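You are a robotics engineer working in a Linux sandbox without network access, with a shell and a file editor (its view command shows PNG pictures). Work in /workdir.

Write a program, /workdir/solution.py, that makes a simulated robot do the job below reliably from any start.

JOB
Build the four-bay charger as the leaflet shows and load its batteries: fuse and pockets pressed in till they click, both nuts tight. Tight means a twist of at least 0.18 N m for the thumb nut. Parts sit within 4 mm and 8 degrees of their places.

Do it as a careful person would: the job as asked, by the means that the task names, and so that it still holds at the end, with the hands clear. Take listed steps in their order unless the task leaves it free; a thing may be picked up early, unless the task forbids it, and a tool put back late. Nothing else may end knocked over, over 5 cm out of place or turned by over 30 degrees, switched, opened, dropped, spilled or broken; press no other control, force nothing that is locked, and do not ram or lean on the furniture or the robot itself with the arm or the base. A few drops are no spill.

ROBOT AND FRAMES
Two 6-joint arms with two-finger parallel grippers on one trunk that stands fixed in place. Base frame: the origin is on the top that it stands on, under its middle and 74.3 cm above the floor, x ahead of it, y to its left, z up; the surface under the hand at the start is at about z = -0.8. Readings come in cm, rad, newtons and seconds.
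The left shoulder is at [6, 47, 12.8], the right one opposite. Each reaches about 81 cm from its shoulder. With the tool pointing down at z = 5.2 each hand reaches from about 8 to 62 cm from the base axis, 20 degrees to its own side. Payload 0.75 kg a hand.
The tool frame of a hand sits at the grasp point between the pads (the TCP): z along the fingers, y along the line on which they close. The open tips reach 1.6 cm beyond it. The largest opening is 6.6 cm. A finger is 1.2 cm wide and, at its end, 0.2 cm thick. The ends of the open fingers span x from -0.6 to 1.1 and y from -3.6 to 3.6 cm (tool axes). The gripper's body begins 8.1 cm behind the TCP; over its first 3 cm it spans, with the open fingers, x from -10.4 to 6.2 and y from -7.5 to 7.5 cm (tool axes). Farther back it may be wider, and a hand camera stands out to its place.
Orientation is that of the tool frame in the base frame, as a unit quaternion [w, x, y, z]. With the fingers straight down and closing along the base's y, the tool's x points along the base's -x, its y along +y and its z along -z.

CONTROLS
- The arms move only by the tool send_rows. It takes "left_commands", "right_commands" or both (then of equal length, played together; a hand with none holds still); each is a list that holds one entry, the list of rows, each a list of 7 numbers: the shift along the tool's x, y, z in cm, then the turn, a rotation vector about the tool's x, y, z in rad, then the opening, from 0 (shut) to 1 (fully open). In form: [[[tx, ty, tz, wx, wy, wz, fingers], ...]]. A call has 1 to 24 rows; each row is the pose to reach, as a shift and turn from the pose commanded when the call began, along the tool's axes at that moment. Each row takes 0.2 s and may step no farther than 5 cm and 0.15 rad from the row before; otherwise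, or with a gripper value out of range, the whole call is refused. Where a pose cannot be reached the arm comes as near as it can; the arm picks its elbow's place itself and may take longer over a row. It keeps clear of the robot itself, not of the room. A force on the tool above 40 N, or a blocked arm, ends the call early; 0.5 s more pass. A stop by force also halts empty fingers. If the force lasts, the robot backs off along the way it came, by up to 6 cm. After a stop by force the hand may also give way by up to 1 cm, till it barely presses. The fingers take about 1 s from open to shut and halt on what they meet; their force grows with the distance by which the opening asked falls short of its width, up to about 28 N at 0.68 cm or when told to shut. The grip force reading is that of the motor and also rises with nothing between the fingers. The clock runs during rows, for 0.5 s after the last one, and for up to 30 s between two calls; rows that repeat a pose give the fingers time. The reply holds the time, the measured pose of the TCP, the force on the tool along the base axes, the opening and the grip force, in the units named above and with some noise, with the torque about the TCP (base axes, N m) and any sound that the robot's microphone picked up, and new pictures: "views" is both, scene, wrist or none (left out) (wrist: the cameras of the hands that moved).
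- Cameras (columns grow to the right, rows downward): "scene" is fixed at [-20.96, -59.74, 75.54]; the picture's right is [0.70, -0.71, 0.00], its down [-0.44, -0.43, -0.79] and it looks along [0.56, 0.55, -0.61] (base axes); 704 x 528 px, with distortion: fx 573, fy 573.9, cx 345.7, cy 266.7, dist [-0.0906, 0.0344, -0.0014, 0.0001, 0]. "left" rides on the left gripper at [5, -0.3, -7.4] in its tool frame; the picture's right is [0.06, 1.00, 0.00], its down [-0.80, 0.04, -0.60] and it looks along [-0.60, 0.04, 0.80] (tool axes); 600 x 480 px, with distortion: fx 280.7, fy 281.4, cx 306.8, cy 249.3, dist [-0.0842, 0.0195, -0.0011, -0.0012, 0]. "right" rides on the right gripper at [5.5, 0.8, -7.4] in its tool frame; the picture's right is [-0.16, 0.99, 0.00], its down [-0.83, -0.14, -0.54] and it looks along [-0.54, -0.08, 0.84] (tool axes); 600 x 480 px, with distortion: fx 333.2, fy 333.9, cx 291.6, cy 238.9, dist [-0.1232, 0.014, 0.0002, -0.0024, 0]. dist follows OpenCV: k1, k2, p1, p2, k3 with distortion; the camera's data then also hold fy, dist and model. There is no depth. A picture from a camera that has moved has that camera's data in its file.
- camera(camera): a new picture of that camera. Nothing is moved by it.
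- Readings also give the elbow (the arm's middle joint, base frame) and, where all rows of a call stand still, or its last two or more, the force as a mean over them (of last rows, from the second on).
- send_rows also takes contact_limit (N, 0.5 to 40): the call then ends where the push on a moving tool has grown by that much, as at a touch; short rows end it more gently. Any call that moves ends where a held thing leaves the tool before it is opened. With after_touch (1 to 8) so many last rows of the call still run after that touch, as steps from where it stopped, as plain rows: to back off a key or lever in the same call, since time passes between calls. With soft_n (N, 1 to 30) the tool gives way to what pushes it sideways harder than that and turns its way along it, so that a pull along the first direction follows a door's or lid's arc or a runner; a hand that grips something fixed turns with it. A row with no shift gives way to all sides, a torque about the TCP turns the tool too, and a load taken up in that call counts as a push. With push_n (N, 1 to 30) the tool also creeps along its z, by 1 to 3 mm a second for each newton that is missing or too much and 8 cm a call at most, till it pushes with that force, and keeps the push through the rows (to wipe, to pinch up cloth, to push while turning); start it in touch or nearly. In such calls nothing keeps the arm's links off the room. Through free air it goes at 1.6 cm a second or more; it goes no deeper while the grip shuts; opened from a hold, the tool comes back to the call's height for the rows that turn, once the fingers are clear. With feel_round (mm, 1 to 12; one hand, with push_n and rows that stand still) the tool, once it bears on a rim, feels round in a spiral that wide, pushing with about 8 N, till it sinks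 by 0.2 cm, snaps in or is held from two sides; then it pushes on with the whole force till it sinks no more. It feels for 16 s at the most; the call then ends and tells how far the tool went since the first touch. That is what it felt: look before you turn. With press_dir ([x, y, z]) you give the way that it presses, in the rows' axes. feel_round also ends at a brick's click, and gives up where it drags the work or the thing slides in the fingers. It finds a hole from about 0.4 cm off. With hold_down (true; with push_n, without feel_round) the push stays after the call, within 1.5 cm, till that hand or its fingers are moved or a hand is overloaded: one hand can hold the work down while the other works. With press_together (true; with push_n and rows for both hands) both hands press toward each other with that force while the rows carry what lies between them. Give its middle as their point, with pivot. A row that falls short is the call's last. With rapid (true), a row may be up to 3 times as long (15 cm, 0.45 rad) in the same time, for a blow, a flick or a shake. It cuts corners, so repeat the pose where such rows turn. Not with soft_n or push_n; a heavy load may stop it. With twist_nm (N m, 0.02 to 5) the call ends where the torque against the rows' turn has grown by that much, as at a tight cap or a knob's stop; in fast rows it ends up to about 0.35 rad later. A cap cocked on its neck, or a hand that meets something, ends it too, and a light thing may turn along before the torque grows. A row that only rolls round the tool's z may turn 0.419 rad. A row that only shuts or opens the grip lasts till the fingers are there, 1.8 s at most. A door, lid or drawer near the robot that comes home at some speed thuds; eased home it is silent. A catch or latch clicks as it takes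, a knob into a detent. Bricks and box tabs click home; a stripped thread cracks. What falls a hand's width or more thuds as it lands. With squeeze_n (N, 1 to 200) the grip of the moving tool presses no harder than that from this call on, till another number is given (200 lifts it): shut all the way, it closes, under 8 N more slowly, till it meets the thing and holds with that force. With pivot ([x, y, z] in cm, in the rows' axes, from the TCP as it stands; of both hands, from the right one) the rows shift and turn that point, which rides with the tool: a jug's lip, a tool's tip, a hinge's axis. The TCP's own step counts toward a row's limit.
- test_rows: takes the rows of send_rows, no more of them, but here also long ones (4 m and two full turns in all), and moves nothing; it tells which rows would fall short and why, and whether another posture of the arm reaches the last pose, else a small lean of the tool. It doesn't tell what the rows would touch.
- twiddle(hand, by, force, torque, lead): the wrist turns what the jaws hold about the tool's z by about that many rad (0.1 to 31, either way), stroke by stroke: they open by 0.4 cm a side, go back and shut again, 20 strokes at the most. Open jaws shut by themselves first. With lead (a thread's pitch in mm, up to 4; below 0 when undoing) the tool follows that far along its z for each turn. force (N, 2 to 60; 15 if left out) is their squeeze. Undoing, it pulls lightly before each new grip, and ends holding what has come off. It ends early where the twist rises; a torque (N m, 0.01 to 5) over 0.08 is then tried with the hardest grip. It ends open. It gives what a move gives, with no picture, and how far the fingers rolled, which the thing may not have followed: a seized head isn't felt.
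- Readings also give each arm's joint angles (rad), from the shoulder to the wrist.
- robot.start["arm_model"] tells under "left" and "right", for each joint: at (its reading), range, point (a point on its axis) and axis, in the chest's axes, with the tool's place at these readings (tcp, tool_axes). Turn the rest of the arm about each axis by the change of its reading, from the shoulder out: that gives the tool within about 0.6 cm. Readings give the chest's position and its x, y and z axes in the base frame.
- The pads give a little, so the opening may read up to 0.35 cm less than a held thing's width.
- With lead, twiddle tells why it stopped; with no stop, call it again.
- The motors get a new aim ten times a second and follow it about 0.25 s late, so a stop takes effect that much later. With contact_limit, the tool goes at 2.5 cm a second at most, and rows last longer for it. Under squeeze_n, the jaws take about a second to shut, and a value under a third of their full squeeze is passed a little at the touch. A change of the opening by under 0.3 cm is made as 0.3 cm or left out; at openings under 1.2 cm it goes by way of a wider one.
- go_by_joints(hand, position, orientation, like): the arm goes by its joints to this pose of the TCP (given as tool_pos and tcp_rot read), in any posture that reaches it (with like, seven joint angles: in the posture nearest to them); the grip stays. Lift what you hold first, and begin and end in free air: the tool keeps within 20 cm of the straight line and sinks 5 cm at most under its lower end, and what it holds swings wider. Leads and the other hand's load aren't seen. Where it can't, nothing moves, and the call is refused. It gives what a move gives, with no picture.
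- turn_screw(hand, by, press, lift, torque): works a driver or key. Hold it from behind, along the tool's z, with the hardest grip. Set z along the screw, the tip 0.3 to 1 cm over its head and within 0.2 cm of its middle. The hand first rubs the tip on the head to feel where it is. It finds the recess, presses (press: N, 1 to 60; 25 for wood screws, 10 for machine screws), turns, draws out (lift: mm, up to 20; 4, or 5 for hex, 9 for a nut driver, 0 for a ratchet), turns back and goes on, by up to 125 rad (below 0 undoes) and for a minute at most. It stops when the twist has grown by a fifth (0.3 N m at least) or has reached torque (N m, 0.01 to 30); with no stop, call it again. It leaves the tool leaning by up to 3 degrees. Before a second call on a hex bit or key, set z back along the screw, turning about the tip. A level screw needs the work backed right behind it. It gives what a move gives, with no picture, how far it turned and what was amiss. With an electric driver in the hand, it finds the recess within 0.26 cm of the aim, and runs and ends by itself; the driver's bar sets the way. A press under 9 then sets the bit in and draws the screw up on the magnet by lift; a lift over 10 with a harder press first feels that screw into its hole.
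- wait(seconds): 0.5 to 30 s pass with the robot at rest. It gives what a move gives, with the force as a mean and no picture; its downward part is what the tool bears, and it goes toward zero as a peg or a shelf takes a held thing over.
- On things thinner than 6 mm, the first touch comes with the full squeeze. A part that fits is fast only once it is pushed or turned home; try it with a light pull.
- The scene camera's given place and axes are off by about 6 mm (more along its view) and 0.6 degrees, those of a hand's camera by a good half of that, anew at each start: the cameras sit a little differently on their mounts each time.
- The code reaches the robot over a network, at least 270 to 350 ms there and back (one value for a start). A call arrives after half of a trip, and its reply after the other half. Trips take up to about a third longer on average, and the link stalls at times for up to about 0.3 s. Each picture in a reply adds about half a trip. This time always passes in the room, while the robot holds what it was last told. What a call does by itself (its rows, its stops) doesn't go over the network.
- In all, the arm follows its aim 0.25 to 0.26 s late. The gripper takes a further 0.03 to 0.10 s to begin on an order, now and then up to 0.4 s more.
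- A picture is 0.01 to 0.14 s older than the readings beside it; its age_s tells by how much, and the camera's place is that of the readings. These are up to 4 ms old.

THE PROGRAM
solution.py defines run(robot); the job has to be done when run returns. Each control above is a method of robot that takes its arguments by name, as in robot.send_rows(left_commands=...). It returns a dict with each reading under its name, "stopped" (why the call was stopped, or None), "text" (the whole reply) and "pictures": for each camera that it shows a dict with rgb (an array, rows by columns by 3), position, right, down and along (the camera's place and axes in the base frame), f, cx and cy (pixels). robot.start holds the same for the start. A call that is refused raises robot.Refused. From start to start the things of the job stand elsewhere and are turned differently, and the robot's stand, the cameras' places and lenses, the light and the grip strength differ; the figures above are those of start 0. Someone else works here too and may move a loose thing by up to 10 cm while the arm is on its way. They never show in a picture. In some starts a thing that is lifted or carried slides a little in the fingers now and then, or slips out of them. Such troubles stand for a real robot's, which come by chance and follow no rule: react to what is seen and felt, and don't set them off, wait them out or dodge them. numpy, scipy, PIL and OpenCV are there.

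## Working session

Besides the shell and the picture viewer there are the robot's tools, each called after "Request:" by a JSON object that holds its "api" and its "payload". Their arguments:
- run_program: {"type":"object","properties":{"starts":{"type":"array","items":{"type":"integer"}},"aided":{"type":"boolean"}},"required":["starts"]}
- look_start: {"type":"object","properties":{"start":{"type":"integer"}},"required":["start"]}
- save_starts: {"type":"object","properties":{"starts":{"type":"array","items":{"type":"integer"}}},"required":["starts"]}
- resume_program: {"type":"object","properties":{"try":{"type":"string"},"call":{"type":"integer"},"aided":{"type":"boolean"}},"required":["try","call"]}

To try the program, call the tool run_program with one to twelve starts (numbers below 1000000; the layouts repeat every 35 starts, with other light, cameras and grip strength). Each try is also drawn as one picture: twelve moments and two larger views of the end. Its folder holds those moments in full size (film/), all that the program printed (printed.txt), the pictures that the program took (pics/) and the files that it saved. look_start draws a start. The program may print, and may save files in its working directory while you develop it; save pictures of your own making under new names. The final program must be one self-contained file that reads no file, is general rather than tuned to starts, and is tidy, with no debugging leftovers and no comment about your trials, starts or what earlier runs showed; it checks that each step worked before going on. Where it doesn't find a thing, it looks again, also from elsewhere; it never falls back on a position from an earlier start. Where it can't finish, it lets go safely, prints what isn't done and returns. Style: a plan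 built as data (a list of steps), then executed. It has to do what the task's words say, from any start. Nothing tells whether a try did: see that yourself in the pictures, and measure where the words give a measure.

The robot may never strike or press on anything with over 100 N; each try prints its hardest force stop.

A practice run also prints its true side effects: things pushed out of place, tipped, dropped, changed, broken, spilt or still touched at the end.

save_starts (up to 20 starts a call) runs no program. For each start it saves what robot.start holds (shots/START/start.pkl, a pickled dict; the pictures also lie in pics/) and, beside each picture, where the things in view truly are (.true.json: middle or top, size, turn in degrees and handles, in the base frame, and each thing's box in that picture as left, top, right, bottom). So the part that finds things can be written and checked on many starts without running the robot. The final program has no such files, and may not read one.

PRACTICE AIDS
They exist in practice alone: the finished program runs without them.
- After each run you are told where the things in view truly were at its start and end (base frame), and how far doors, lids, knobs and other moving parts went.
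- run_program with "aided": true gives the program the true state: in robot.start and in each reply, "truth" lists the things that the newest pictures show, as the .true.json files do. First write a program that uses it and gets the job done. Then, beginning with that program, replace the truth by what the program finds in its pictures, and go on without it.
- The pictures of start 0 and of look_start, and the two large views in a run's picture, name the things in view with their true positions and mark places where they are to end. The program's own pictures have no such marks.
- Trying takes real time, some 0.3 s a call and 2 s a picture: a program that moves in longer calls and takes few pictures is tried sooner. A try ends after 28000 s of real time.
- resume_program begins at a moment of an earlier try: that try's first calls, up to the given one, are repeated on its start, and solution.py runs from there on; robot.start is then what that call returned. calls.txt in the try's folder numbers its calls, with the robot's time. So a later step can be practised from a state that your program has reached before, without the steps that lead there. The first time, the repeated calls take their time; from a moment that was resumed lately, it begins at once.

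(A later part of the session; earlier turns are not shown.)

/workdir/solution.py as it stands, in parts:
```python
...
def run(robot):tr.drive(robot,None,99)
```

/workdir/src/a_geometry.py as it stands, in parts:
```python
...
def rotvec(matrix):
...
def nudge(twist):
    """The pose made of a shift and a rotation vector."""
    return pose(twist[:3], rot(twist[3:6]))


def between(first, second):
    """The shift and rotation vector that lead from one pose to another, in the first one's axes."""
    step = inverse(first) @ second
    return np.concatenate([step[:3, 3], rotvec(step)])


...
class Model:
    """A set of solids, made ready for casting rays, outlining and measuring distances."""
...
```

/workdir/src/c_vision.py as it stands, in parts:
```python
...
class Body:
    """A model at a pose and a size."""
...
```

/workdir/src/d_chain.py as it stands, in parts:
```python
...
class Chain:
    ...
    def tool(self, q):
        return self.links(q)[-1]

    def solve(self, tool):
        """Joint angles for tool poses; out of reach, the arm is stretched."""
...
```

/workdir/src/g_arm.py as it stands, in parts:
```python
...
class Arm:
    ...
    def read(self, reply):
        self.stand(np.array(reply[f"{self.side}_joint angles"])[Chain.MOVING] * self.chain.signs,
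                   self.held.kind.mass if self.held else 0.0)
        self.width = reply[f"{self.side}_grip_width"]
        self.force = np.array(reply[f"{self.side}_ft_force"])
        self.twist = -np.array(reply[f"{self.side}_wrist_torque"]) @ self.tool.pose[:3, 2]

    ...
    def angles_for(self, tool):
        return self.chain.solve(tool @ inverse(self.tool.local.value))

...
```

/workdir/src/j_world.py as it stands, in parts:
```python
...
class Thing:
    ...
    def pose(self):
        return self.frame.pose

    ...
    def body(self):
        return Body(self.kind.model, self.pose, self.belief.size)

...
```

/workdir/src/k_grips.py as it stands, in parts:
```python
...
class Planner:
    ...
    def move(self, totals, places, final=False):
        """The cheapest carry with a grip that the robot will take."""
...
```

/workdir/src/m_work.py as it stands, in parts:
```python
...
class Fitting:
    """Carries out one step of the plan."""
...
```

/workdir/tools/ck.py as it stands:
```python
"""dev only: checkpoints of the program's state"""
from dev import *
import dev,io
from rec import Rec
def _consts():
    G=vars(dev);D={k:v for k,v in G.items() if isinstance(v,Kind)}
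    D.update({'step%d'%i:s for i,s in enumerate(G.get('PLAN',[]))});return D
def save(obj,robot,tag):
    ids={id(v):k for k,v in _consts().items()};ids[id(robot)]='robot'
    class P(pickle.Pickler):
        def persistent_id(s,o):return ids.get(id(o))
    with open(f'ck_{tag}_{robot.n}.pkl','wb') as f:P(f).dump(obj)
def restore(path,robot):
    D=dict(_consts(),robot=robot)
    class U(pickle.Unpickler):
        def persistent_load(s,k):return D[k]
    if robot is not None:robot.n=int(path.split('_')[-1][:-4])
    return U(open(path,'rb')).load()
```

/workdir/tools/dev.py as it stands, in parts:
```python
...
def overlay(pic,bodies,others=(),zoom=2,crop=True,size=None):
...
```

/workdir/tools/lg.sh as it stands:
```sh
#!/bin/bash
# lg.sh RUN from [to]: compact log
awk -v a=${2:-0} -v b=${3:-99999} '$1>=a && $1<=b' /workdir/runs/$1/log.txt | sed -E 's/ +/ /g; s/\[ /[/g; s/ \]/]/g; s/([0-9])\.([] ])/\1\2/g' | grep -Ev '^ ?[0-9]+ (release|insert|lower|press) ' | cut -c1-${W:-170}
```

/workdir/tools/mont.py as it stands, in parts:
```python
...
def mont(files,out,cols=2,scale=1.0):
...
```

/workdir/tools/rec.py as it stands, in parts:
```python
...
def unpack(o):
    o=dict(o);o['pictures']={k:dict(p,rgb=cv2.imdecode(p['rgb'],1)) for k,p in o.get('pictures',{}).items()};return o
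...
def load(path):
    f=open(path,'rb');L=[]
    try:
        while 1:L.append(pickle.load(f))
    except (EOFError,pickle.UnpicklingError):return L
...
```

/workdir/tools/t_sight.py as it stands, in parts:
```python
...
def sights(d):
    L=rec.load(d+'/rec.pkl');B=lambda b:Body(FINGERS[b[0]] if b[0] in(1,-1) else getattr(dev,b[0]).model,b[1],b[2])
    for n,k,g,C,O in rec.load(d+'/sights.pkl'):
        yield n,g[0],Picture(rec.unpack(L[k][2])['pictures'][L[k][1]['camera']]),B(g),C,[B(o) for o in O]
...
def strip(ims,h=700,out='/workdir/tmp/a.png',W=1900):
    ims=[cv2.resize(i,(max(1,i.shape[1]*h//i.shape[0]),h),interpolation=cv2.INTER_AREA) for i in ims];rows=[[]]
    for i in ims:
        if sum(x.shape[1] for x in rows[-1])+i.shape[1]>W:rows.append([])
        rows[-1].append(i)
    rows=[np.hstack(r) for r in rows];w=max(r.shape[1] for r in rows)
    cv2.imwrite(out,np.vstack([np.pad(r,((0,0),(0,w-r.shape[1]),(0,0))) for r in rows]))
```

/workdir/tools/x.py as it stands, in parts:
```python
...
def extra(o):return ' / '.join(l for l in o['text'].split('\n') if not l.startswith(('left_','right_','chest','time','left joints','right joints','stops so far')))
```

```bash
cd /workdir && W=170 tools/lg.sh 035_start2 418 682 | grep -v ' roll ' | head -110
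```

```text
 420 sight l nut ok 0.66 n180 s0.7 [0.6 1.6 0.1 -0.1 -0.1 -0.1] T[-3 -1 -4] t0
 423 grasp [0.1 0 1.2 -0 0.3 0] w2.11
 425 sight l nut ok 0.55 n252 s0.8 [-0.6 0.1 -1.3 0 0.2 0.2] T[-3 0 -4] t0
 429 sight l cover ok 0.65 n259 s2.9 [-0.1 0.1 0.5 0.1 0 0] T[-3 -1 -3] t0
 429 sight l nut ok 0.62 n248 s0.5 [-0.2 -0.1 -0.2 0.1 1 0.1] T[-3 0 -3] t1
 431 sight r cover ok 0.79 n238 s2.4 [0.1 -0 -0.2 -0 -0 0] T[-3 -1 -3] t0
 431 sight r nut ok 0.73 n63 s1.0 [0.8 -0 0.4 -0 -2.8 0] T[-3 0 -3] t1
 434 settle 2 0.060
 436 sight l cover ok 0.65 n254 s1.4 [0 -0 -0 0 0 -0] T[-3 -1 -3] t0
 436 sight r cover ok 0.76 n246 s2.6 [-0 -0 0 -0 0 0] T[-3 -1 -3] t0
 436 sight r nut ok 0.70 n54 s0.6 [-0.2 -0 0.1 -0 -0.6 0] T[-3 -1 -2] t1
 436 sight l nut ok 0.59 n250 s1.8 [-0.7 0 -0.1 0.2 1.9 0.2] T[-3 0 -3] t1
 436 settle 0 0.039
 437 dip 1.13 [0.3 0.5 11.9 0.3 1.2 0.2] F[2 -1 7] w2.11
 438 dip 0.30 [0.8 0.7 12 0.4 1.1 0.2] F[-2 3 7] w2.11
 439 >> send_rows the left tool went since the first touch: [-0.05, -0.04, -0.23]
 440 push (8,) {'feel_round': 3} [1.5 0.2 9.9 0.4 0.7 0.2] F[1 -1 1] w2.11
 442 sight l cover ok 0.65 n247 s1.2 [-0 0 0.1 0 -0 0] T[-3 -1 -3] t0
 442 sight r cover ok 0.77 n223 s1.3 [0 0 -0 -0 0 -0] T[-3 -1 -3] t0
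 442 sight r nut ok 0.63 n52 s1.3 [-1.2 -0 1.8 -0.1 1.6 -0] T[-4 0 -4] t5
 442 sight l nut ok 0.59 n254 s2.4 [-0.6 0 0.4 -0 4.1 -0.2] T[-3 0 -3] t5
 442 !! The nut: it came down on the rim.
 443 CARRY nut left via [25 26] from [30 6] tilt 2 5 w2.11 cost 6.3
 447 sight l nut ok 0.56 n257 s0.5 [-0.1 -0 0.1 -0.1 0.7 0.2] T[-3 -1 -1] t1
 450 dip 0.28 [0.6 -0.5 0.9 0.1 -0 0] F[-1 2 17] w2.11
 453 CARRY nut left final from [25 27] tilt 0 0 w2.20 cost 3.1
 455 sight l nut ok 0.58 n195 s0.5 [-0.4 -1 0.2 -0.1 -0 -0.4] T[-3 -1 -3] t0
 458 grasp [0.2 0 0.9 -0 -0.1 0] w2.11
 460 sight l nut ok 0.44 n252 s0.8 [-0.2 -0.3 0 -0.6 0.8 0] T[-2 0 -3] t0
 463 sight l cover ok 0.62 n268 s2.4 [-0 0 0.1 0 -0 0] T[-3 -1 -3] t0
 463 sight l nut ok 0.66 n250 s1.0 [0.1 1.3 -0.7 0.6 -0.5 -0.2] T[-3 0 -2] t2
 465 sight r cover ok 0.76 n418 s1.4 [0 -0 0 -0 -0 -0] T[-3 -1 -3] t0
 465 sight r nut ok 0.80 n49 s1.1 [-0 0.7 -0.2 2.6 0.1 0.2] T[-3 0 -3] t2
 466 settle 0 0.023
 468 sight l cover ok 0.68 n268 s1.5 [-0 0 0.1 0 -0 0] T[-3 -1 -3] t0
 468 sight r cover ok 0.71 n382 s1.2 [0 -0 -0 -0 0 -0] T[-3 -1 -3] t0
 468 sight r nut ok 0.72 n50 s0.8 [-0 0.5 -0 -0.2 -0 0.1] T[-2 -1 -3] t3
 468 sight l nut ok 0.63 n251 s1.9 [0 -0.9 0.1 -1.5 -0.5 -0.1] T[-3 -1 -3] t3
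 468 settle 0 0.038
 469 dip 1.51 [0.5 -0.6 11.6 -1.5 -0.8 0] F[-2 3 8] w2.11
 470 dip 0.30 [0.8 -0.4 11.2 -1.6 -0.7 0] F[0 2 12] w2.11
 471 >> send_rows the left tool went since the first touch: [0.62, -0.1, -0.54]
 472 push (8,) {'feel_round': 3} [1.6 6.5 6.1 -1.5 -0.3 0.3] F[2 0 1] w2.11
 474 sight l cover ok 0.56 n205 s0.4 [0 0 -0 0 0 0] T[-2 0 -3] t0
 474 sight r cover ok 0.69 n379 s1.1 [-0 0 -0 0 -0 0] T[-3 -1 -3] t0
 474 sight r nut ok 0.60 n38 s1.7 [-0 -1.1 2.2 -4.3 0 0] T[-3 0 -4] t28
 474 sight l nut FAIL 0.35 n264 s2.7 [0 0 0 0 0 0] T[-3 0 -4] t28
 484 !! The nut: the fingers did not get hold of it.
 501 search [('nut', 0.15, array([31., 12., 1]), array([0., 1., -0])), ('nut', 0.09, array([31., 12., -0]), array([0., -0., 1])), ('nut', 0.08, array([31., 12., 1]), arra
 555 search [('nut', 0.18, array([69., -10., -1]), array([-0., 0., 1])), ('nut', 0.13, array([31., 12., 0]), array([0., 1., -0])), ('nut', 0.12, array([53., 10., 1]), arr
 555 CARRY nut right via [16 -0] from [41 -48] tilt 1 0 w2.20 cost 6.3
 557 sight r nut ok 0.76 n181 s0.5 [-0.6 1.1 0.1 -0.1 0.1 0.2] T[0 -1 -6] t0
 560 grasp [-0.6 0 0.9 -0 -0.2 0] w2.11
 562 sight r nut ok 0.56 n250 s0.6 [0.3 0.1 0.2 0.1 -0.1 -0.1] T[0 0 -5] t0
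 566 sight r nut ok 0.47 n248 s0.6 [0.1 0 -0.1 -0.8 -0.3 0] T[-2 -1 -2] t2
 569 dip 0.26 [-1.1 -0.2 1.6 -0.2 0.3 -0.1] F[-1 -5 7] w2.11
 572 CARRY nut left final from [16 -0] tilt 0 0 w2.20 cost 3.3
 575 sight l nut ok 0.72 n183 s0.5 [0.4 -0.8 -0.1 -0.1 0.1 0.3] T[-4 -1 -3] t0
 578 grasp [1 -0 1.3 0 0.1 -0] w2.08
 580 sight l nut ok 0.52 n249 s0.6 [-0.1 -0.1 -0.4 -1.5 0.3 0.3] T[-3 0 -5] t0
 583 sight l cover FAIL 0.29 n312 s5.2 [0 0 0 0 0 0] T[-4 -10 -3] t0
 583 !! The nut: the work is not where it was.
 600 CARRY nut left final from [33 44] tilt 20 1 w2.08 cost 3.4
 603 sight l cover ok 0.64 n265 s0.4 [-0 -0 -0 0 0 0] T[-3 -1 -3] t0
 603 sight l nut ok 0.62 n231 s0.2 [0 -0 -0.1 -0.1 0.2 0.1] T[-4 -1 -3] t2
 604 settle 0 0.043
 605 sight l cover ok 0.70 n277 s1.1 [-0 0 0 0 -0 -0] T[-3 -1 -3] t0
 605 sight l nut ok 0.62 n249 s0.4 [0.2 0.1 -0.1 0.5 -0.6 0.2] T[-3 -1 -2] t3
 605 settle 0 0.024
 606 dip 1.45 [0.2 0.4 11.8 0.6 -0.9 0.3] F[0 1 11] w2.08
 607 dip 0.30 [0.2 0.4 11.8 0.6 -0.9 0.3] F[-1 5 12] w2.08
 608 >> send_rows the left tool went since the first touch: [-0.19, 0.03, -0.86] / stopped in row 6 (left hand): it sank and bears again, or is held from two sides; the c
 609 push (8,) {'feel_round': 3} [-0.8 -1.7 3.1 -0.1 -0.1 -0.2] F[-1 1 -2] w2.11
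 610 sight l cover ok 0.71 n286 s0.9 [0 -0 0 -0 -0 -0] T[-3 0 -3] t0
 610 sight l nut ok 0.66 n255 s0.5 [-0.2 -0.1 0.5 -0.5 1.1 -0.1] T[-2 -1 -4] t0
 639 dip 0.16 
 666 >> send_rows stopped in row 6 (left hand): the torque grew by the amount asked; the commanded pose is now the measured one
 678 tighten 0.34 
 678 screw [-0 0 0 0 0 -0] F[-1 2 1] w2.14
 682 sight l cover ok 0.81 n424 s0.6 [-0 0 0 0 0 0] T[-2 0 -3] t0
 682 sight l nut ok 0.74 n204 s1.8 [-0.5 -1.2 -1.7 1.8 -1.3 -0.4] T[-3 0 -4] t0
 682 check [-0.5 -1.2 -1.7 1.8 -1.3 -0.4] F[0 -1 -4] w4.03
 682 STEP 10
 682 !! The nut: it is not to be found.
```

```bash
cd /workdir/tools && cat > q.py <<'F'
from t_sight import *
S=list(sights('/workdir/runs/035_start2'));ims=[]
ST=Model([rod(*s,.48,(5.3,6.5),METAL) for s in STUDS[:1]])
for n in (429,431,436,468,605):
    C=[s for s in S if s[0]==n and s[1]=='COVER'];N=[s for s in S if s[0]==n and s[1]=='NUT']
    for c in C:
        nn=[x for x in N if np.array_equal(x[2].raw,c[2].raw)][0]
        F=fit(*c[2:],rivals=4);G=fit(*nn[2:],rivals=4)
        ims.append(overlay(c[2],[Body(ST,F.body.pose,F.body.size),G.body],[],size=700))
strip(ims,450)
F
OMP_NUM_THREADS=1 python q.py
```

```text
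(no output)
```

View /workdir/tmp/a.png

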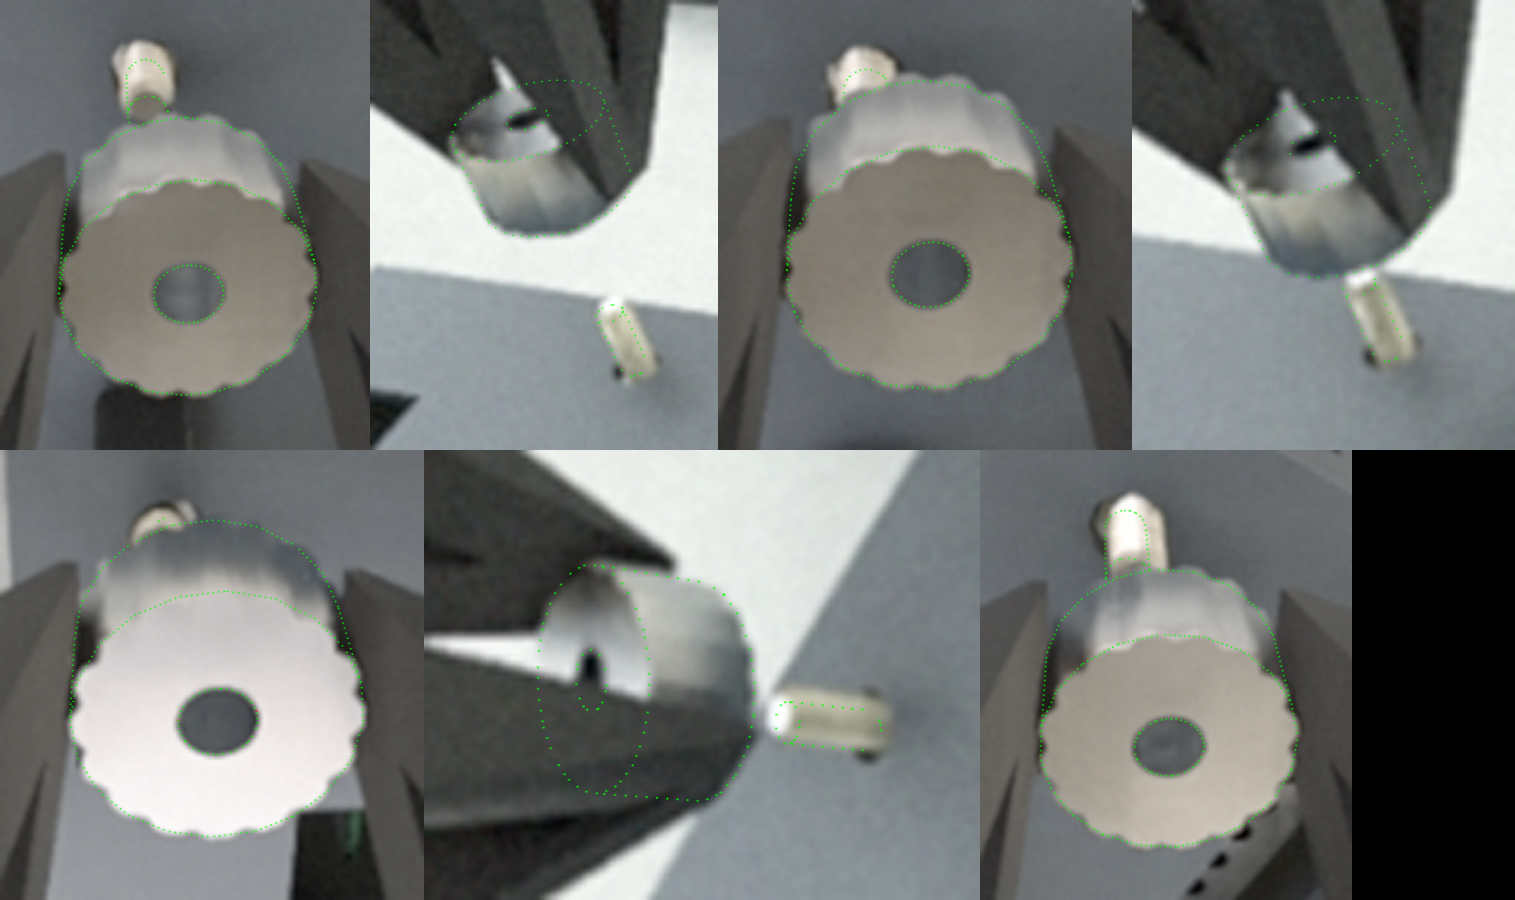

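```bash
cd /workdir && W=170 tools/lg.sh 035_start3 415 600 | grep -v ' roll ' | grep -v 'sight . cover' | head -40; W=170 tools/lg.sh 035_start1 425 640 | grep -E 'dip|push|tighten|>>|check' | head -30; cat tools/t_why.py; ls runs/035_start3/o_05[12]*
```

```text
 416 sight l nut ok 0.50 n261 s0.7 [0 0.5 0.6 2 0.2 -0.1] T[3 -1 0] t0
 420 sight l nut ok 0.61 n288 s0.8 [0 0 0.5 -1.5 -0.4 -0.3] T[2 1 -1] t3
 422 sight r nut ok 0.90 n34 s1.3 [0 0.1 -0.8 -3.8 -0 -0] T[3 1 -1] t3
 426 settle 3 0.085
 428 sight r nut FAIL 0.95 n24 s0.9 [0 0 0 0 0 0] T[2 0 -2] t4
 428 sight l nut ok 0.58 n284 s1.8 [0 -0.3 0.7 3.1 -0.1 -0] T[2 0 -1] t4
 437 settle 9 0.064
 438 dip 1.54 [-0.2 0.6 13.6 0 -0.1 0.1] F[-1 2 0] w2.46
 439 dip 0.30 [-0.1 -0.4 9.9 -0.3 0.3 -0] F[-3 2 0] w2.46
 441 sight r nut FAIL 0.86 n23 s1.2 [0 0 0 0 0 0] T[2 0 -1] t1
 441 sight l nut ok 0.59 n284 s0.1 [-0 -0.2 -0 -0.1 -0 -0.1] T[2 0 -1] t1
 455 dip 0.12 
 476 dip 0.16 
 487 dip 0.16 
 504 >> send_rows stopped in row 5 (left hand): the torque grew by the amount asked; the commanded pose is now the measured one
 511 tighten 0.36 
 511 screw [-0 0 0 -0 -0 0] F[3 -4 0] w2.42
 516 sight r nut ok 0.67 n108 s0.9 [0.1 -0.4 -0.7 0.9 0.4 0.4] T[3 1 -1] t0
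 516 sight l nut ok 0.69 n214 s0.7 [0.2 0 0.1 -0.1 -0.2 -1.9] T[3 1 -1] t0
 516 check [0.3 -0.4 -0.6 0.8 0.2 -1.5] F[1 0 -4] w4.51
 516 STEP 10
 517 CARRY nut right final from [14 3] tilt 0 0 w2.51 cost 4.1
 520 sight r nut ok 0.72 n174 s0.4 [0.9 0 0.1 -0 -0.1 0.8] T[3 0 -1] t0
 523 dip 0.74 
 525 !! The nut: the fingers did not get hold of it.
 541 search [('nut', 0.21, array([13., 2., 1]), array([-0., 1., 0])), ('nut', 0.18, array([6., 6., 1]), array([0., 1., 0])), ('nut', 0.11, array([13., 2., -1]), array([-0
 595 search [('nut', 0.22, array([46., -49., -0]), array([0., -0., 1])), ('nut', 0.2, array([65., -59., 1]), array([0., 0., -1])), ('nut', 0.19, array([46., -49., 1]), ar
 595 !! The nut: it is not to be found.
 427 dip 0.50 [-0.4 0.2 13.5 0 -0.2 0] F[0 -1 0] w1.44
 428 dip 0.30 [-0.8 0.1 11.4 -0.1 0 0] F[-3 5 -3] w1.44
 436 check [-1 0.4 0.4 -0.1 0.1 -0.1] F[1 -2 -3] w3.43
 451 dip 0.22 [-0.4 -0.3 1.3 -0.1 0.2 0.1] F[0 -1 15] w2.38
 479 dip 1.29 [0.1 -0.2 5.9 -0.3 0.7 -0.1] F[0 1 2] w2.38
 520 dip 0.22 
 537 >> send_rows stopped in row 8 (left hand): the torque grew by the amount asked; the commanded pose is now the measured one
 552 tighten 0.37 
 557 check [-0 0 0.2 -0.5 -0 -0.7] F[1 0 -3] w4.45
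 572 dip 0.20 [-3.4 1.5 1 0.2 0.2 0.1] F[1 -2 23] w2.42
 608 dip 1.37 [-1.3 -1 14.3 0.3 0.4 -0.1] F[0 0 2] w2.42
 609 dip 0.30 [-0.7 -0.9 11.8 0.1 0.2 -0.1] F[-3 -4 2] w2.42
 610 >> send_rows the right tool went since the first touch: [-0.03, 0.01, -0.16]
 611 push (8,) {'feel_round': 3} [-0.2 0.5 3.6 0.3 -0.6 -1.4] F[-2 -3 -2] w2.38
from t_plan import *
n=int(sys.argv[1]);W,V,T=detected(n);W.map_terrain(V)
for kind in eval(sys.argv[2]):
  for t in W.present(kind):
    P=Planner(W,t);print(kind.name,t.pose[:3,3],'floor',round(W.floor,2),'low',t.body.points(kind.model.corners)[:,2].min().round(2),'grips',len(P.grips.poses),'taking',np.isfinite(P.taking).sum(1))
    tools=t.pose@P.grips.poses;k=np.argmin(tools[:,2,2]);b=placed_balls(tools[k],W.rig.arms[0].hand_balls(P.grips.widths[k]+.9))
    print('  terrain',W.terrain.gaps(b).min().round(2),'boxes',Clutter([P.clutter.boxes]).gaps(b).min().round(2),'floor',(b[:,2]-b[:,3]-W.floor).min().round(2))
    for k2,S,lift in seats(W):
        if k2 is kind:print('  seat',np.isfinite(P.costs(S@np.array(kind.twins),lift)).sum((1,2)))
runs/035_start3/o_0516_l_cove.jpg
runs/035_start3/o_0516_l_nut.jpg
runs/035_start3/o_0516_r_cove.jpg
runs/035_start3/o_0516_r_nut.jpg
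runs/035_start3/o_0520_r_nut.jpg
```

```bash
cd /workdir/tools && cat > calls.py <<'F'
"""python calls.py RUN from to : readings of recorded calls"""
from x import *
import rec
def numbered(run):
    L=rec.load('/workdir/runs/%s/rec.pkl'%run);n=0
    for c,a,o in L[1:]:
        n+=not isinstance(o,str);yield n,c,a,o
if __name__=='__main__':
  for n,c,a,o in numbered(sys.argv[1]):
    if int(sys.argv[2])<=n<=int(sys.argv[3]):
        if isinstance(o,str):print(n,c,'REFUSED',o);continue
        s=a.get('hand') or a.get('camera') or ('left' if 'left_commands' in a else 'right');R=a.get(s+'_commands',[[]])[0]
        print(n,c,s,len(R),np.round(R[-1],2) if R else '',{k:v for k,v in a.items() if k in('push_n','feel_round','twist_nm')} or '',*[o.get(s+k,'') for k in('_tool_pos','_ft_force','_grip_width','_grasp_force')],extra(o)[:300] if c!='camera' else '')
F
OMP_NUM_THREADS=1 python calls.py 035_start3 517 527; python - <<'F'
from calls import *
ims=[rec.unpack(o)['pictures'][a['camera']]['rgb'][...,::-1] for n,c,a,o in numbered('035_start3') if c=='camera' and 518<n<536]
mont(ims,'/workdir/tmp/a.png',3,.9)
F
```

```text
517 test_rows right 2 [-4.93 11.72 13.24  0.29  0.77  2.41  0.8 ]      every row is in reach
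518 send_rows left 13 [-14.62  23.09 -17.84   0.12  -0.34   0.7    0.68]  [32.2, 43.93, 31.08] [3.1, -0.5, 1.9] 4.51 0.1 
519 send_rows right 22 [-6.87  9.2   8.86  0.3   0.76  2.42  0.52]  [13.75, 2.21, 6.96] [-0.6, -4.4, -0.5] 3.41 0.1 
520 camera right 0       
521 send_rows right 4 [ 0.1  -0.26  3.46  0.02  0.   -0.02  0.52]  [13.72, 2.06, 3.88] [0.0, -1.1, 1.9] 3.41 0.1 
522 send_rows right 6 [ 0.05 -0.01  2.51  0.    0.    0.01  0.52]  [13.58, 2.55, 2.13] [-0.5, 1.2, 7.6] 3.45 2.0 
523 send_rows right 4 [ 0.05 -0.16  0.74  0.01  0.   -0.    0.52]  [13.47, 2.15, 0.97] [0.0, -1.4, 9.2] 3.41 0.0 
524 send_rows right 2 [0. 0. 0. 0. 0. 0. 0.]  [13.46, 2.19, 0.98] [-0.3, -1.0, 4.3] 1.67 33.5 
525 send_rows right 2 [0.   0.   0.   0.   0.   0.   0.52]  [13.48, 1.94, 1.0] [-0.3, -6.1, 3.0] 3.3 0.1 
526 send_rows right 9 [-0.03  0.02 -8.2  -0.04 -0.01  0.    0.52]  [13.42, 1.76, 7.05] [0.7, 0.3, -3.0] 3.39 0.1 
527 send_rows right 12 [  4.7   14.68 -10.08  -0.19   0.91   0.89   1.  ]  [7.5, 16.25, 18.23] [-1.6, -10.8, -1.0] 6.58 0.1 
```

View /workdir/tmp/a.png

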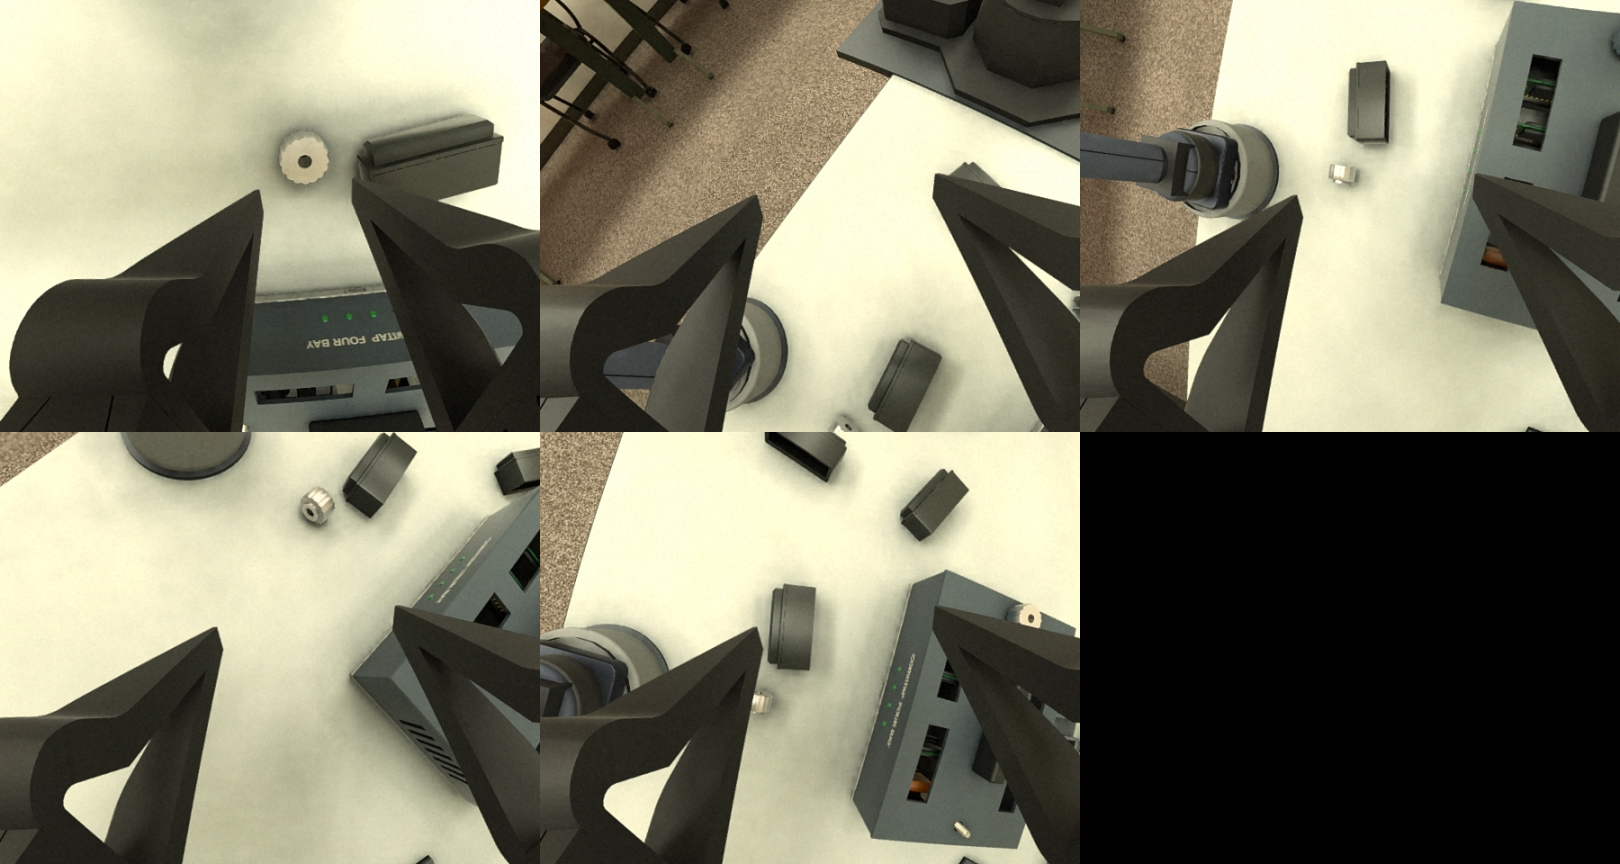

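```bash
cd /workdir/tools && cat > rp.py <<'F'
"""offline replay from a checkpoint: L,k,R=start(run,step); stops with End at call `until`"""
from calls import *
class End(Exception):pass
class Play:
    class Refused(Exception):pass
    def __init__(s,run,until=1e9):s.L=list(numbered(run));s.n=0;s.until=until;s.i=None;s.start=rec.unpack(rec.load('/workdir/runs/%s/rec.pkl'%run)[0][2])
    def __getattr__(s,c):
        def g(**a):
            if s.i is None:s.i=min([i+1 for i,e in enumerate(s.L) if e[0]==s.n] or [0])
            if s.n>=s.until or s.i>=len(s.L):raise End()
            n,m,_,o=s.L[s.i];s.i+=1;assert m==c,(n,m,c);s.n=n
            if isinstance(o,str):raise s.Refused(o)
            s.last=o;return rec.unpack(o)
        return g
def start(run,step,until=1e9):
    R=Play(run,until);L,k=restore(glob.glob('/workdir/runs/%s/ck_%d_*.pkl'%(run,step))[0],R);return L,k,R
def upto(run,step,until):
    L,k,R=start(run,step,until);F=Fitting(L,PLAN[k])
    try:F.run()
    except End:pass
    return F
def wrap(cls,name,fn):
    g=getattr(cls,name)
    def w(s,*a,**k):r=g(s,*a,**k);fn(s,r,*a,**k);return r
    setattr(cls,name,w)
F
cat > q.py <<'F'
from rp import *
wrap(Arm,'glide',lambda s,r,T,*a,**k:print('glide',f(between(T,s.tool.pose)),(s.joints.true-s.angles_for(T))*1e3,s.lead*1e3))
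wrap(Arm,'travel',lambda s,r,g,*a,**k:print('travel',f(between(s.chain.tool(g),s.tool.pose)),(s.joints.true-g)*1e3))
F=upto('035_start3',10,523);print(f(between(F.thing.pose@F.move.grip,F.arm.tool.pose)),F.arm.joints.true,F.arm.joints.torques)
F
OMP_NUM_THREADS=1 python q.py; grep -h ' grasp ' ../runs/035*/log.txt | sed -E 's/.*\[(.*)\].*/\1/' | awk '{print $1,$3}' | tr '\n' ';'
```

```text
travel [-2.8  0.5 -0.7  0.2 -0.1 -0. ] [  5.59   7.77 -10.49  -5.08   0.99   5.49]
travel [-0.2 -3.1 -5.6 -0.5 -0.   0.3] [ -2.4  -22.57  19.54   1.91  -6.03   1.7 ]
glide [ 0.7 -4.   0.2  0.3  0.2 -0.1] [-1.52 -9.46 17.6   3.22 -2.12 -4.7 ] [ 2.4  14.76  7.3  -2.5  -3.3  -3.  ]
glide [ 0.9  1.  -7.4 -1.  -0.1 -0. ] [  1.44 -18.65   7.11   2.19  -5.48   0.31] [ 2.4  14.85  7.3  -2.47 -3.3   3.  ]
[ 2.8 -2.9  4.9  0.3  0.2 -0.1] [1.42 0.64 1.35 0.   1.16 1.35] [ 0.    7.42  3.06  0.01 -0.01  0.  ]
0.2 3.3;-0.1 1.6;-1. 3.5;-0.5 4.9;-0.6 1.3;-0.2 1.1;0.6 0.9;-0.3 0.9;0.5 1.6;0.3 0.3;2.1 1.2;0.1 0.4;0.7 0.6;-2.3 2.;0. 2.8;-3.3 4.4;1.1 2.2;-0.5 1.7;-0.2 0.8;0.1 1.2;-0.4 0.7;-1.5 0.2;-0.1 0.2;-1.3 4.4;0. -0.8;-0.3 3.4;0.5 0.4;-0.7 -0.1;0.8 1.8;-1.8 3.8;0.6 3.2;-1.2 3.;2.3 -0.8;-0.1 1.1;-0.7 -0.1;1. -0.5;1.2 1.1;1. 0.2;1.5 1.3;-0. 1.;-0.8 -0.8;0.1 1.2;0.2 0.9;-0.6 0.9;1. 1.3;-0. 1.8;1.6 -0.2;0.1 2.7;-1.9 2.9;0.2 0.8;-0.2 0.3;-0. 0.7;-1.7 1.;0.3 2.;0.3 2.9;-1.1 0.4;1.8 3.;-1.2 1.;-0.9 2.2;-0.8 1.2;-1.9 2.8;1.6 2.2;
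```

```bash
cd /workdir/tools && cat > fr.py <<'F'
from rp import *
def data(run):
    R=Play(run);rig=Rig(R);D=[]
    aim={a.side:None for a in rig.arms};A={a.side:a for a in rig.arms}
    for n,c,a,o in R.L:
        if isinstance(o,str) or c=='test_rows':continue
        s=a.get('hand') or a.get('camera') or ('left' if 'left_commands' in a else 'right');arm=A[s];q0=arm.joints.read;arm.read(o);q1=arm.joints.read
        if c=='go_by_joints':aim[s]=None if o['stopped'] else np.delete(a['like'],2)*arm.chain.signs
        if c=='send_rows' and aim[s] is not None:
            if o['stopped'] or 'push_n' in a or 'out of reach' in o['text']:aim[s]=None;continue
            O=arm.chain.tool(aim[s]);Q=np.array([aim[s]]+[arm.chain.solve(O@nudge(np.array(r))) for r in a[s+'_commands'][0]]);aim[s]=Q[-1]
            D.append((s,n,Q,q0,q1,arm.joints.torques,arm.force,arm.tool.pose[2,3]))
    return D
if __name__=='__main__':
  import matplotlib
F
python -c "import matplotlib" 2>&1 | tail -1; cat > q.py <<'F'
from fr import *
DD={r:data('035_start%d'%r) for r in(1,2,3,4)};pickle.dump(DD,open('../tmp/fr.pkl','wb'))
for r,D in DD.items():
  for side in('left','right'):
    s='%d %s'%(r,side[0])
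    for j in(1,2):
      for d in(1,-1):
        P=np.array([(t[j],1e3*(q1-Q[-1])[j]) for sd,n,Q,q0,q1,t,F,z in D if sd==side and d*(Q[-1]-Q[max(-4,-len(Q))])[j]>.005 and d*(q1-q0)[j]>.02 and d*(Q[-1]-Q[-2])[j]>0 and z>5])
        if len(P)<5:continue
        c=np.polyfit(*P.T,1);s+=' | j%d%+d n%d %.1f+%.2ft sd%.1f'%(j,d,len(P),c[1],c[0],np.std(P[:,1]-np.polyval(c,P[:,0])))
    print(s)
for e in DD[3]:
    if 519<=e[1]<=523:print(e[1],(1e3*(e[2][-5:,1:3]-e[4][1:3])).T.round(),1e3*(e[4]-e[3])[1:3])
F
OMP_NUM_THREADS=1 python q.py
```

```text
ModuleNotFoundError: No module named 'matplotlib'Traceback (most recent call last):
  File "/workdir/tools/q.py", line 2, in <module>
    DD={r:data('035_start%d'%r) for r in(1,2,3,4)};pickle.dump(DD,open('../tmp/fr.pkl','wb'))
          ~~~~^^^^^^^^^^^^^^^^^
  File "/workdir/tools/fr.py", line 7, in data
    s=a.get('hand') or a.get('camera') or ('left' if 'left_commands' in a else 'right');arm=A[s];q0=arm.joints.read;arm.read(o);q1=arm.joints.read
                                                                                                                    ~~~~~~~~^^^
  File "/workdir/src/g_arm.py", line 84, in read
    self.stand(np.array(reply[f"{self.side}_joint angles"])[Chain.MOVING] * self.chain.signs,
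                        ~~~~~^^^^^^^^^^^^^^^^^^^^^^^^^^^^^
KeyError: 'left_joint angles'
```

```bash
cd /workdir/tools && sed -i "s/or c=='test_rows':continue/or c in('test_rows','camera'):continue/; /^if __name__/,\$d" fr.py && OMP_NUM_THREADS=1 python q.py
```

```text
1 l | j1+1 n73 -1.5+0.71t sd5.6 | j1-1 n72 5.6+3.56t sd5.2 | j2+1 n73 -7.5+2.99t sd5.2 | j2-1 n74 9.5+2.57t sd6.9
1 r | j1+1 n62 -6.6+1.81t sd4.1 | j1-1 n70 5.7+4.11t sd4.0 | j2+1 n68 1.6+-0.11t sd5.9 | j2-1 n72 -2.5+6.02t sd5.6
2 l | j1+1 n125 -1.2+0.76t sd3.4 | j1-1 n128 5.0+4.20t sd2.5 | j2+1 n138 -12.9+3.83t sd3.2 | j2-1 n131 -1.6+5.78t sd5.7
2 r | j1+1 n138 4.4+0.43t sd4.9 | j1-1 n136 9.1+3.76t sd4.2 | j2+1 n149 1.9+-0.93t sd6.5 | j2-1 n148 7.5+2.33t sd7.9
3 l | j1+1 n76 -4.6+1.50t sd4.3 | j1-1 n79 6.5+3.96t sd4.0 | j2+1 n82 -16.7+5.13t sd5.7 | j2-1 n80 4.4+3.36t sd7.7
3 r | j1+1 n78 -3.2+0.37t sd5.9 | j1-1 n75 2.4+3.27t sd6.2 | j2+1 n77 -5.7+3.18t sd9.8 | j2-1 n77 -4.3+8.04t sd9.3
4 l | j1+1 n19 0.6+0.69t sd2.5 | j1-1 n22 3.1+4.22t sd2.2 | j2+1 n19 -13.0+4.15t sd3.4 | j2-1 n24 -13.3+8.64t sd3.1
4 r | j1+1 n22 -3.3+1.01t sd2.9 | j1-1 n21 7.0+3.88t sd1.8 | j2+1 n21 -0.0+-0.13t sd2.8 | j2-1 n27 2.4+3.99t sd7.5
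519 [[-45. -29. -14.  -3.   2.]
 [ 22.   5. -11. -23. -28.]] [ 327. -344.]
521 [[-39. -35. -23. -10.   3.]
 [-65. -32. -27. -22. -19.]] [41. 37.]
522 [[-16.  -9.  -2.   5.  13.]
 [-16. -14. -12. -10.  -8.]] [23. 21.]
523 [[ -5.  -5.  -1.   4.   9.]
 [-20. -20. -20. -20. -20.]] [18. 12.]
```

```bash
cd /workdir/tools && cat > q.py <<'F'
from fr import *
DD=pickle.load(open('../tmp/fr.pkl','rb'))
for r in(3,1):
  R=Play('035_start%d'%r);rig=Rig(R)
  for arm in rig.arms:
    ren=[n for n,c,a,o in R.L if c=='go_by_joints' and a['hand']==arm.side];E=[]
    for sd,n,Q,q0,q1,t,F,z in DD[r]:
        d=np.sign(Q[-1]-Q[-2])
        if sd==arm.side and z>5 and (d*(q1-q0)>.03)[:3].all():
            q=q1-Arm.GIVE*t+d*(Arm.LEAD+Arm.DRAG*abs(t));A,B=arm.chain.tool(q),arm.chain.tool(Q[-1])
            E.append(np.r_[n,10*(A-B)[:3,3],rotvec(A[:3,:3]@B[:3,:3].T)*1e3])
    E=np.array(E);print(r,arm.side,'renewed',ren)
    for k in range(0,len(E)-5,10):print('  ',E[k,0],E[k:k+10].mean(0)[1:].round(1),E[k:k+10].std(0)[1:].round(1))
F
OMP_NUM_THREADS=1 python q.py
```

```text
3 left renewed [3, 506]
   4.0 [ 0.2 -0.2 -0.1  0.1 -0.4 -1.7] [1.3 0.7 0.5 2.  1.8 3.1]
   33.0 [ 1.   0.7 -0.6  0.3 -0.7 -1.9] [0.8 1.  0.7 2.1 3.8 2.2]
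   158.0 [ 0.4 -0.   0.   0.2  0.1 -1.8] [1.  0.8 1.9 2.3 2.3 2.4]
   221.0 [ 0.7  0.1  0.1 -0.   0.3 -0.7] [1.3 1.  2.  3.  4.  2.7]
   378.0 [ 0.3 -0.3 -0.2  0.6 -0.6 -0.5] [1.  1.3 1.1 2.9 2.  1.9]
   555.0 [-0.3 -0.7 -0.2  0.1 -0.7  0.2] [0.8 1.4 0.6 2.2 1.8 1.6]
   601.0 [-0.  -0.2 -0.1  1.6 -1.1 -0.8] [0.8 1.5 0.8 1.9 1.4 1.9]
   626.0 [ 0.6 -0.3 -0.4  0.5 -0.2 -1.8] [0.6 1.1 0.9 3.2 2.9 2.2]
   689.0 [ 0.6  0.4 -0.4 -0.7 -0.2 -0.1] [1.4 1.5 0.9 1.8 2.5 3.4]
   751.0 [-0.1  0.2 -0.   1.1  1.5 -0.1] [0.9 1.2 1.2 2.8 2.1 1.3]
   771.0 [ 0.2 -0.   0.1 -0.1 -0.4 -1. ] [0.9 0.5 1.1 2.7 2.6 2.2]
   824.0 [-0.2 -0.3 -0.   0.8 -0.1 -0.8] [0.8 0.3 0.6 1.9 2.2 4. ]
3 right renewed [1, 349, 363]
   2.0 [ 0.5  0.   0.2 -0.7  0.3  0.8] [0.7 0.9 0.9 3.3 2.1 3.4]
   66.0 [-0.4 -0.9  0.4 -1.4 -2.   2.3] [1.1 1.  0.8 2.3 3.1 2. ]
   196.0 [-0.3 -0.3 -0.6  0.8 -0.1  3.4] [1.  1.3 0.7 2.7 1.8 1.7]
   315.0 [ 0.2 -0.2 -0.2 -0.7  0.4 -0.1] [0.7 1.1 1.1 1.8 2.8 2.4]
   527.0 [ 0.  -3.   0.6 -0.7  0.2 -1.4] [0.8 0.8 1.2 2.9 1.9 3.2]
   580.0 [-0.1 -3.1  1.   0.1 -0.6 -3. ] [0.8 0.7 0.8 2.1 2.8 3. ]
   644.0 [ 0.  -2.6  0.8  0.1 -1.7 -1.7] [0.9 1.3 1.1 2.8 2.7 2.4]
   674.0 [-0.1 -3.2  1.4  0.5  0.4 -2.6] [1.2 1.2 0.7 2.3 2.1 2.4]
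   732.0 [-0.4 -3.3  1.2 -0.2  0.7 -1.5] [0.7 0.8 0.9 2.  2.8 2.4]
   779.0 [-0.7 -3.2  1.2 -0.5  0.3  0.1] [0.8 1.3 1.3 2.6 2.8 2.8]
   853.0 [-0.  -2.5  1.5 -0.7  1.2 -1.5] [0.9 0.7 0.9 2.5 3.2 3. ]
1 left renewed [4, 539, 730, 745, 798, 813, 868, 936]
   7.0 [ 0.6 -0.1  0.4  0.2 -1.  -1.2] [1.  0.6 0.7 2.5 2.2 2.7]
   34.0 [ 0.8  0.3 -0.4  0.4 -1.1  1.1] [1.2 1.3 0.8 2.5 2.2 2.3]
   136.0 [ 0.1 -0.3 -0.4  0.1  0.2 -0.7] [1.2 1.1 1.  3.  3.1 2.1]
   315.0 [-0.6  0.8 -0.2  1.6 -1.  -0.1] [1.1 0.9 2.4 3.4 3.7 2.5]
   456.0 [-2.   0.1  1.6 -3.9  1.7  4. ] [1.2 0.9 1.9 6.  1.5 3.4]
   713.0 [ 0.1  0.6  0.2 -0.1 -2.   0. ] [0.6 1.3 1.5 1.9 3.5 3.1]
   807.0 [-0.  -0.2 -0.6  1.6  0.1 -0.6] [0.6 0.8 1.  3.5 1.9 3.6]
   898.0 [ 0.1 -0.3 -0.1  1.3  0.2 -0.7] [0.9 0.8 0.4 2.7 3.1 2.9]
1 right renewed [1, 382, 398, 611, 670, 883, 1012]
   2.0 [ 0.4  0.3 -0.5 -0.2 -0.9 -0.9] [1.  1.  1.2 1.5 3.  3.3]
   56.0 [-0.2 -0.4  0.1  0.9 -0.   0.5] [0.7 1.  1.  2.  2.2 3. ]
   139.0 [-0.1 -0.6 -1.1 -2.3  1.5  1. ] [0.9 0.8 1.7 3.2 3.7 2.2]
   260.0 [-0.4  0.2  0.1  0.6 -0.6 -0.2] [1.  0.7 0.4 2.1 1.9 1.9]
   285.0 [ 0.1  0.3 -0.3 -1.  -0.8  1. ] [0.8 1.2 1.1 3.5 1.9 1.8]
   438.0 [ 1.3 -1.1 -1.2 -1.1  1.9 -0.6] [1.4 1.8 1.2 1.9 2.8 3. ]
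   717.0 [-0.1  0.1 -0.6 -0.2  0.9  0.9] [1.  0.5 0.7 2.4 2.6 2.7]
   877.0 [ 0.2 -0.1 -1.2 -2.1  1.4  1.4] [0.8 0.9 1.4 4.  3.2 4.1]
   1015.0 [ 0.3  0.2 -0.3 -1.  -0.1  0.2] [0.7 0.5 0.5 2.3 1.9 2.5]
```

```bash
cd /workdir/tools && OMP_NUM_THREADS=1 python calls.py 035_start3 346 520 | grep -v camera | grep ' right ' | cut -c1-250; OMP_NUM_THREADS=1 python - <<'F'
from calls import *
for n,c,a,o in numbered('035_start3'):
    if n in(349,363):print(np.round(a['position'],2),o['text'].split('\n')[-3:])
F
```

```text
348 send_rows right 6 [0. 0. 0. 0. 0. 0. 0.] {'push_n': 12} [28.14, -1.29, 4.12] [-4.2, -8.1, 13.3] 0.86 33.1 
349 go_by_joints right 0   [28.12, -1.29, 4.12] [0.2, -0.1, 2.5] 0.86 33.4 
350 send_rows right 1 [-0.    0.01  0.02 -0.    0.   -0.    0.  ]  [28.12, -1.29, 4.12] [-1.5, -0.5, 1.6] 0.86 32.5 
351 send_rows right 2 [0.   0.   0.   0.   0.   0.   0.32]  [28.12, -1.29, 4.12] [0.0, 1.4, -0.4] 2.16 0.0 
352 send_rows right 6 [ 0.57 -0.27 -5.72  0.01  0.    0.01  0.32]  [25.05, -1.39, 7.93] [1.1, 0.3, -2.8] 2.16 0.1 
356 send_rows right 2 [ 0.67  0.44 -0.13 -0.02 -0.01 -0.01  0.38]  [25.31, -1.67, 8.62] [0.3, 0.0, -3.8] 2.44 0.0 
357 send_rows right 7 [ 2.78 -0.1   1.66 -0.01 -0.64  0.01  0.38]  [28.45, -1.39, 10.3] [-4.7, -7.5, -0.9] 2.44 0.2 
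359 send_rows right 4 [-0.1   0.16  3.45 -0.01 -0.01 -0.01  0.38]  [28.48, -1.35, 7.27] [-0.8, 0.9, 2.2] 2.44 0.2 
360 send_rows right 6 [ 0.05  0.06  2.51 -0.    0.    0.    0.38]  [28.7, -1.31, 4.75] [1.0, 1.6, 2.7] 2.44 0.0 
361 send_rows right 2 [0. 0. 0. 0. 0. 0. 0.]  [28.68, -1.39, 4.47] [0.4, 3.4, 4.6] 0.86 32.8 
362 send_rows right 6 [0. 0. 0. 0. 0. 0. 0.] {'push_n': 30} [28.74, -1.35, 3.9] [-6.9, -10.9, 32.6] 0.86 33.3 heard: snap
363 go_by_joints right 0   [28.72, -1.36, 3.9] [-0.8, -3.6, -1.5] 0.86 32.6 
364 send_rows right 1 [-0.01  0.01  0.02 -0.   -0.   -0.    0.  ]  [28.72, -1.36, 3.9] [-1.6, -4.1, -1.6] 0.86 33.2 
365 send_rows right 2 [0.   0.   0.   0.   0.   0.   0.32]  [28.74, -1.36, 3.9] [1.7, 1.6, 1.3] 2.07 0.1 
366 send_rows right 6 [ 0.11 -0.19 -6.    0.02  0.01 -0.    0.32]  [28.69, -1.37, 8.81] [-0.1, 0.6, -4.0] 2.07 0.0 
368 send_rows right 24 [  3.75  42.9  -21.53   0.45   0.05   3.01   0.32]  [32.69, -44.36, 31.22] [4.2, 0.7, 2.7] 2.07 0.1 
380 send_rows right 18 [ 2.79 41.96 -5.2  -0.35 -0.15  0.88  1.  ]  [23.25, -3.35, 33.56] [-1.1, -6.4, -4.1] 6.6 0.0 
381 send_rows right 5 [ 9.57  1.77  3.08 -0.16  0.06  0.19  1.  ]  [19.36, 5.49, 30.06] [0.0, -8.3, -3.6] 6.6 0.0 
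382 send_rows right 4 [ 4.08 -4.39  6.62 -0.    0.   -0.    1.  ]  [18.43, 9.38, 22.56] [-0.7, 2.7, 2.8] 6.6 0.1 
404 send_rows right 4 [ 1.95 -1.9  -5.12  0.3   0.17  0.13  1.  ]  [12.99, 8.11, 22.75] [-1.0, 1.1, -3.6] 6.6 0.1 
405 send_rows right 24 [-50.94  -7.74 -21.61   0.37  -0.22  -1.1    1.  ]  [33.1, -43.86, 31.02] [3.8, 0.8, 3.2] 6.6 0.0 
406 send_rows right 1 [ 0.36 -0.41 -0.06  0.    0.   -0.01  1.  ]  [32.74, -44.36, 30.99] [4.5, 0.6, 3.6] 6.6 0.1 
421 send_rows right 22 [ 6.91 46.42 12.38 -0.66 -0.64 -2.23  1.  ]  [24.96, 0.6, 15.7] [-3.8, -5.7, -0.6] 6.6 0.1 
517 test_rows right 2 [-4.93 11.72 13.24  0.29  0.77  2.41  0.8 ]      every row is in reach
519 send_rows right 22 [-6.87  9.2   8.86  0.3   0.76  2.42  0.52]  [13.75, 2.21, 6.96] [-0.6, -4.4, -0.5] 3.41 0.1 
[28.23 -0.9   5.31] ['right_elbow: [10.29, -26.61, 35.2]', 'chest position: [0.0, 0.0, 12.79]', 'chest axes: [[1.0, 0.0, 0.0], [0.0, 1.0, 0.0], [0.0, 0.0, 1.0]]']
[28.89 -0.98  5.19] ['right_elbow: [15.69, -26.81, 33.6]', 'chest position: [0.0, 0.0, 12.79]', 'chest axes: [[1.0, 0.0, 0.0], [0.0, 1.0, 0.0], [0.0, 0.0, 1.0]]']
```

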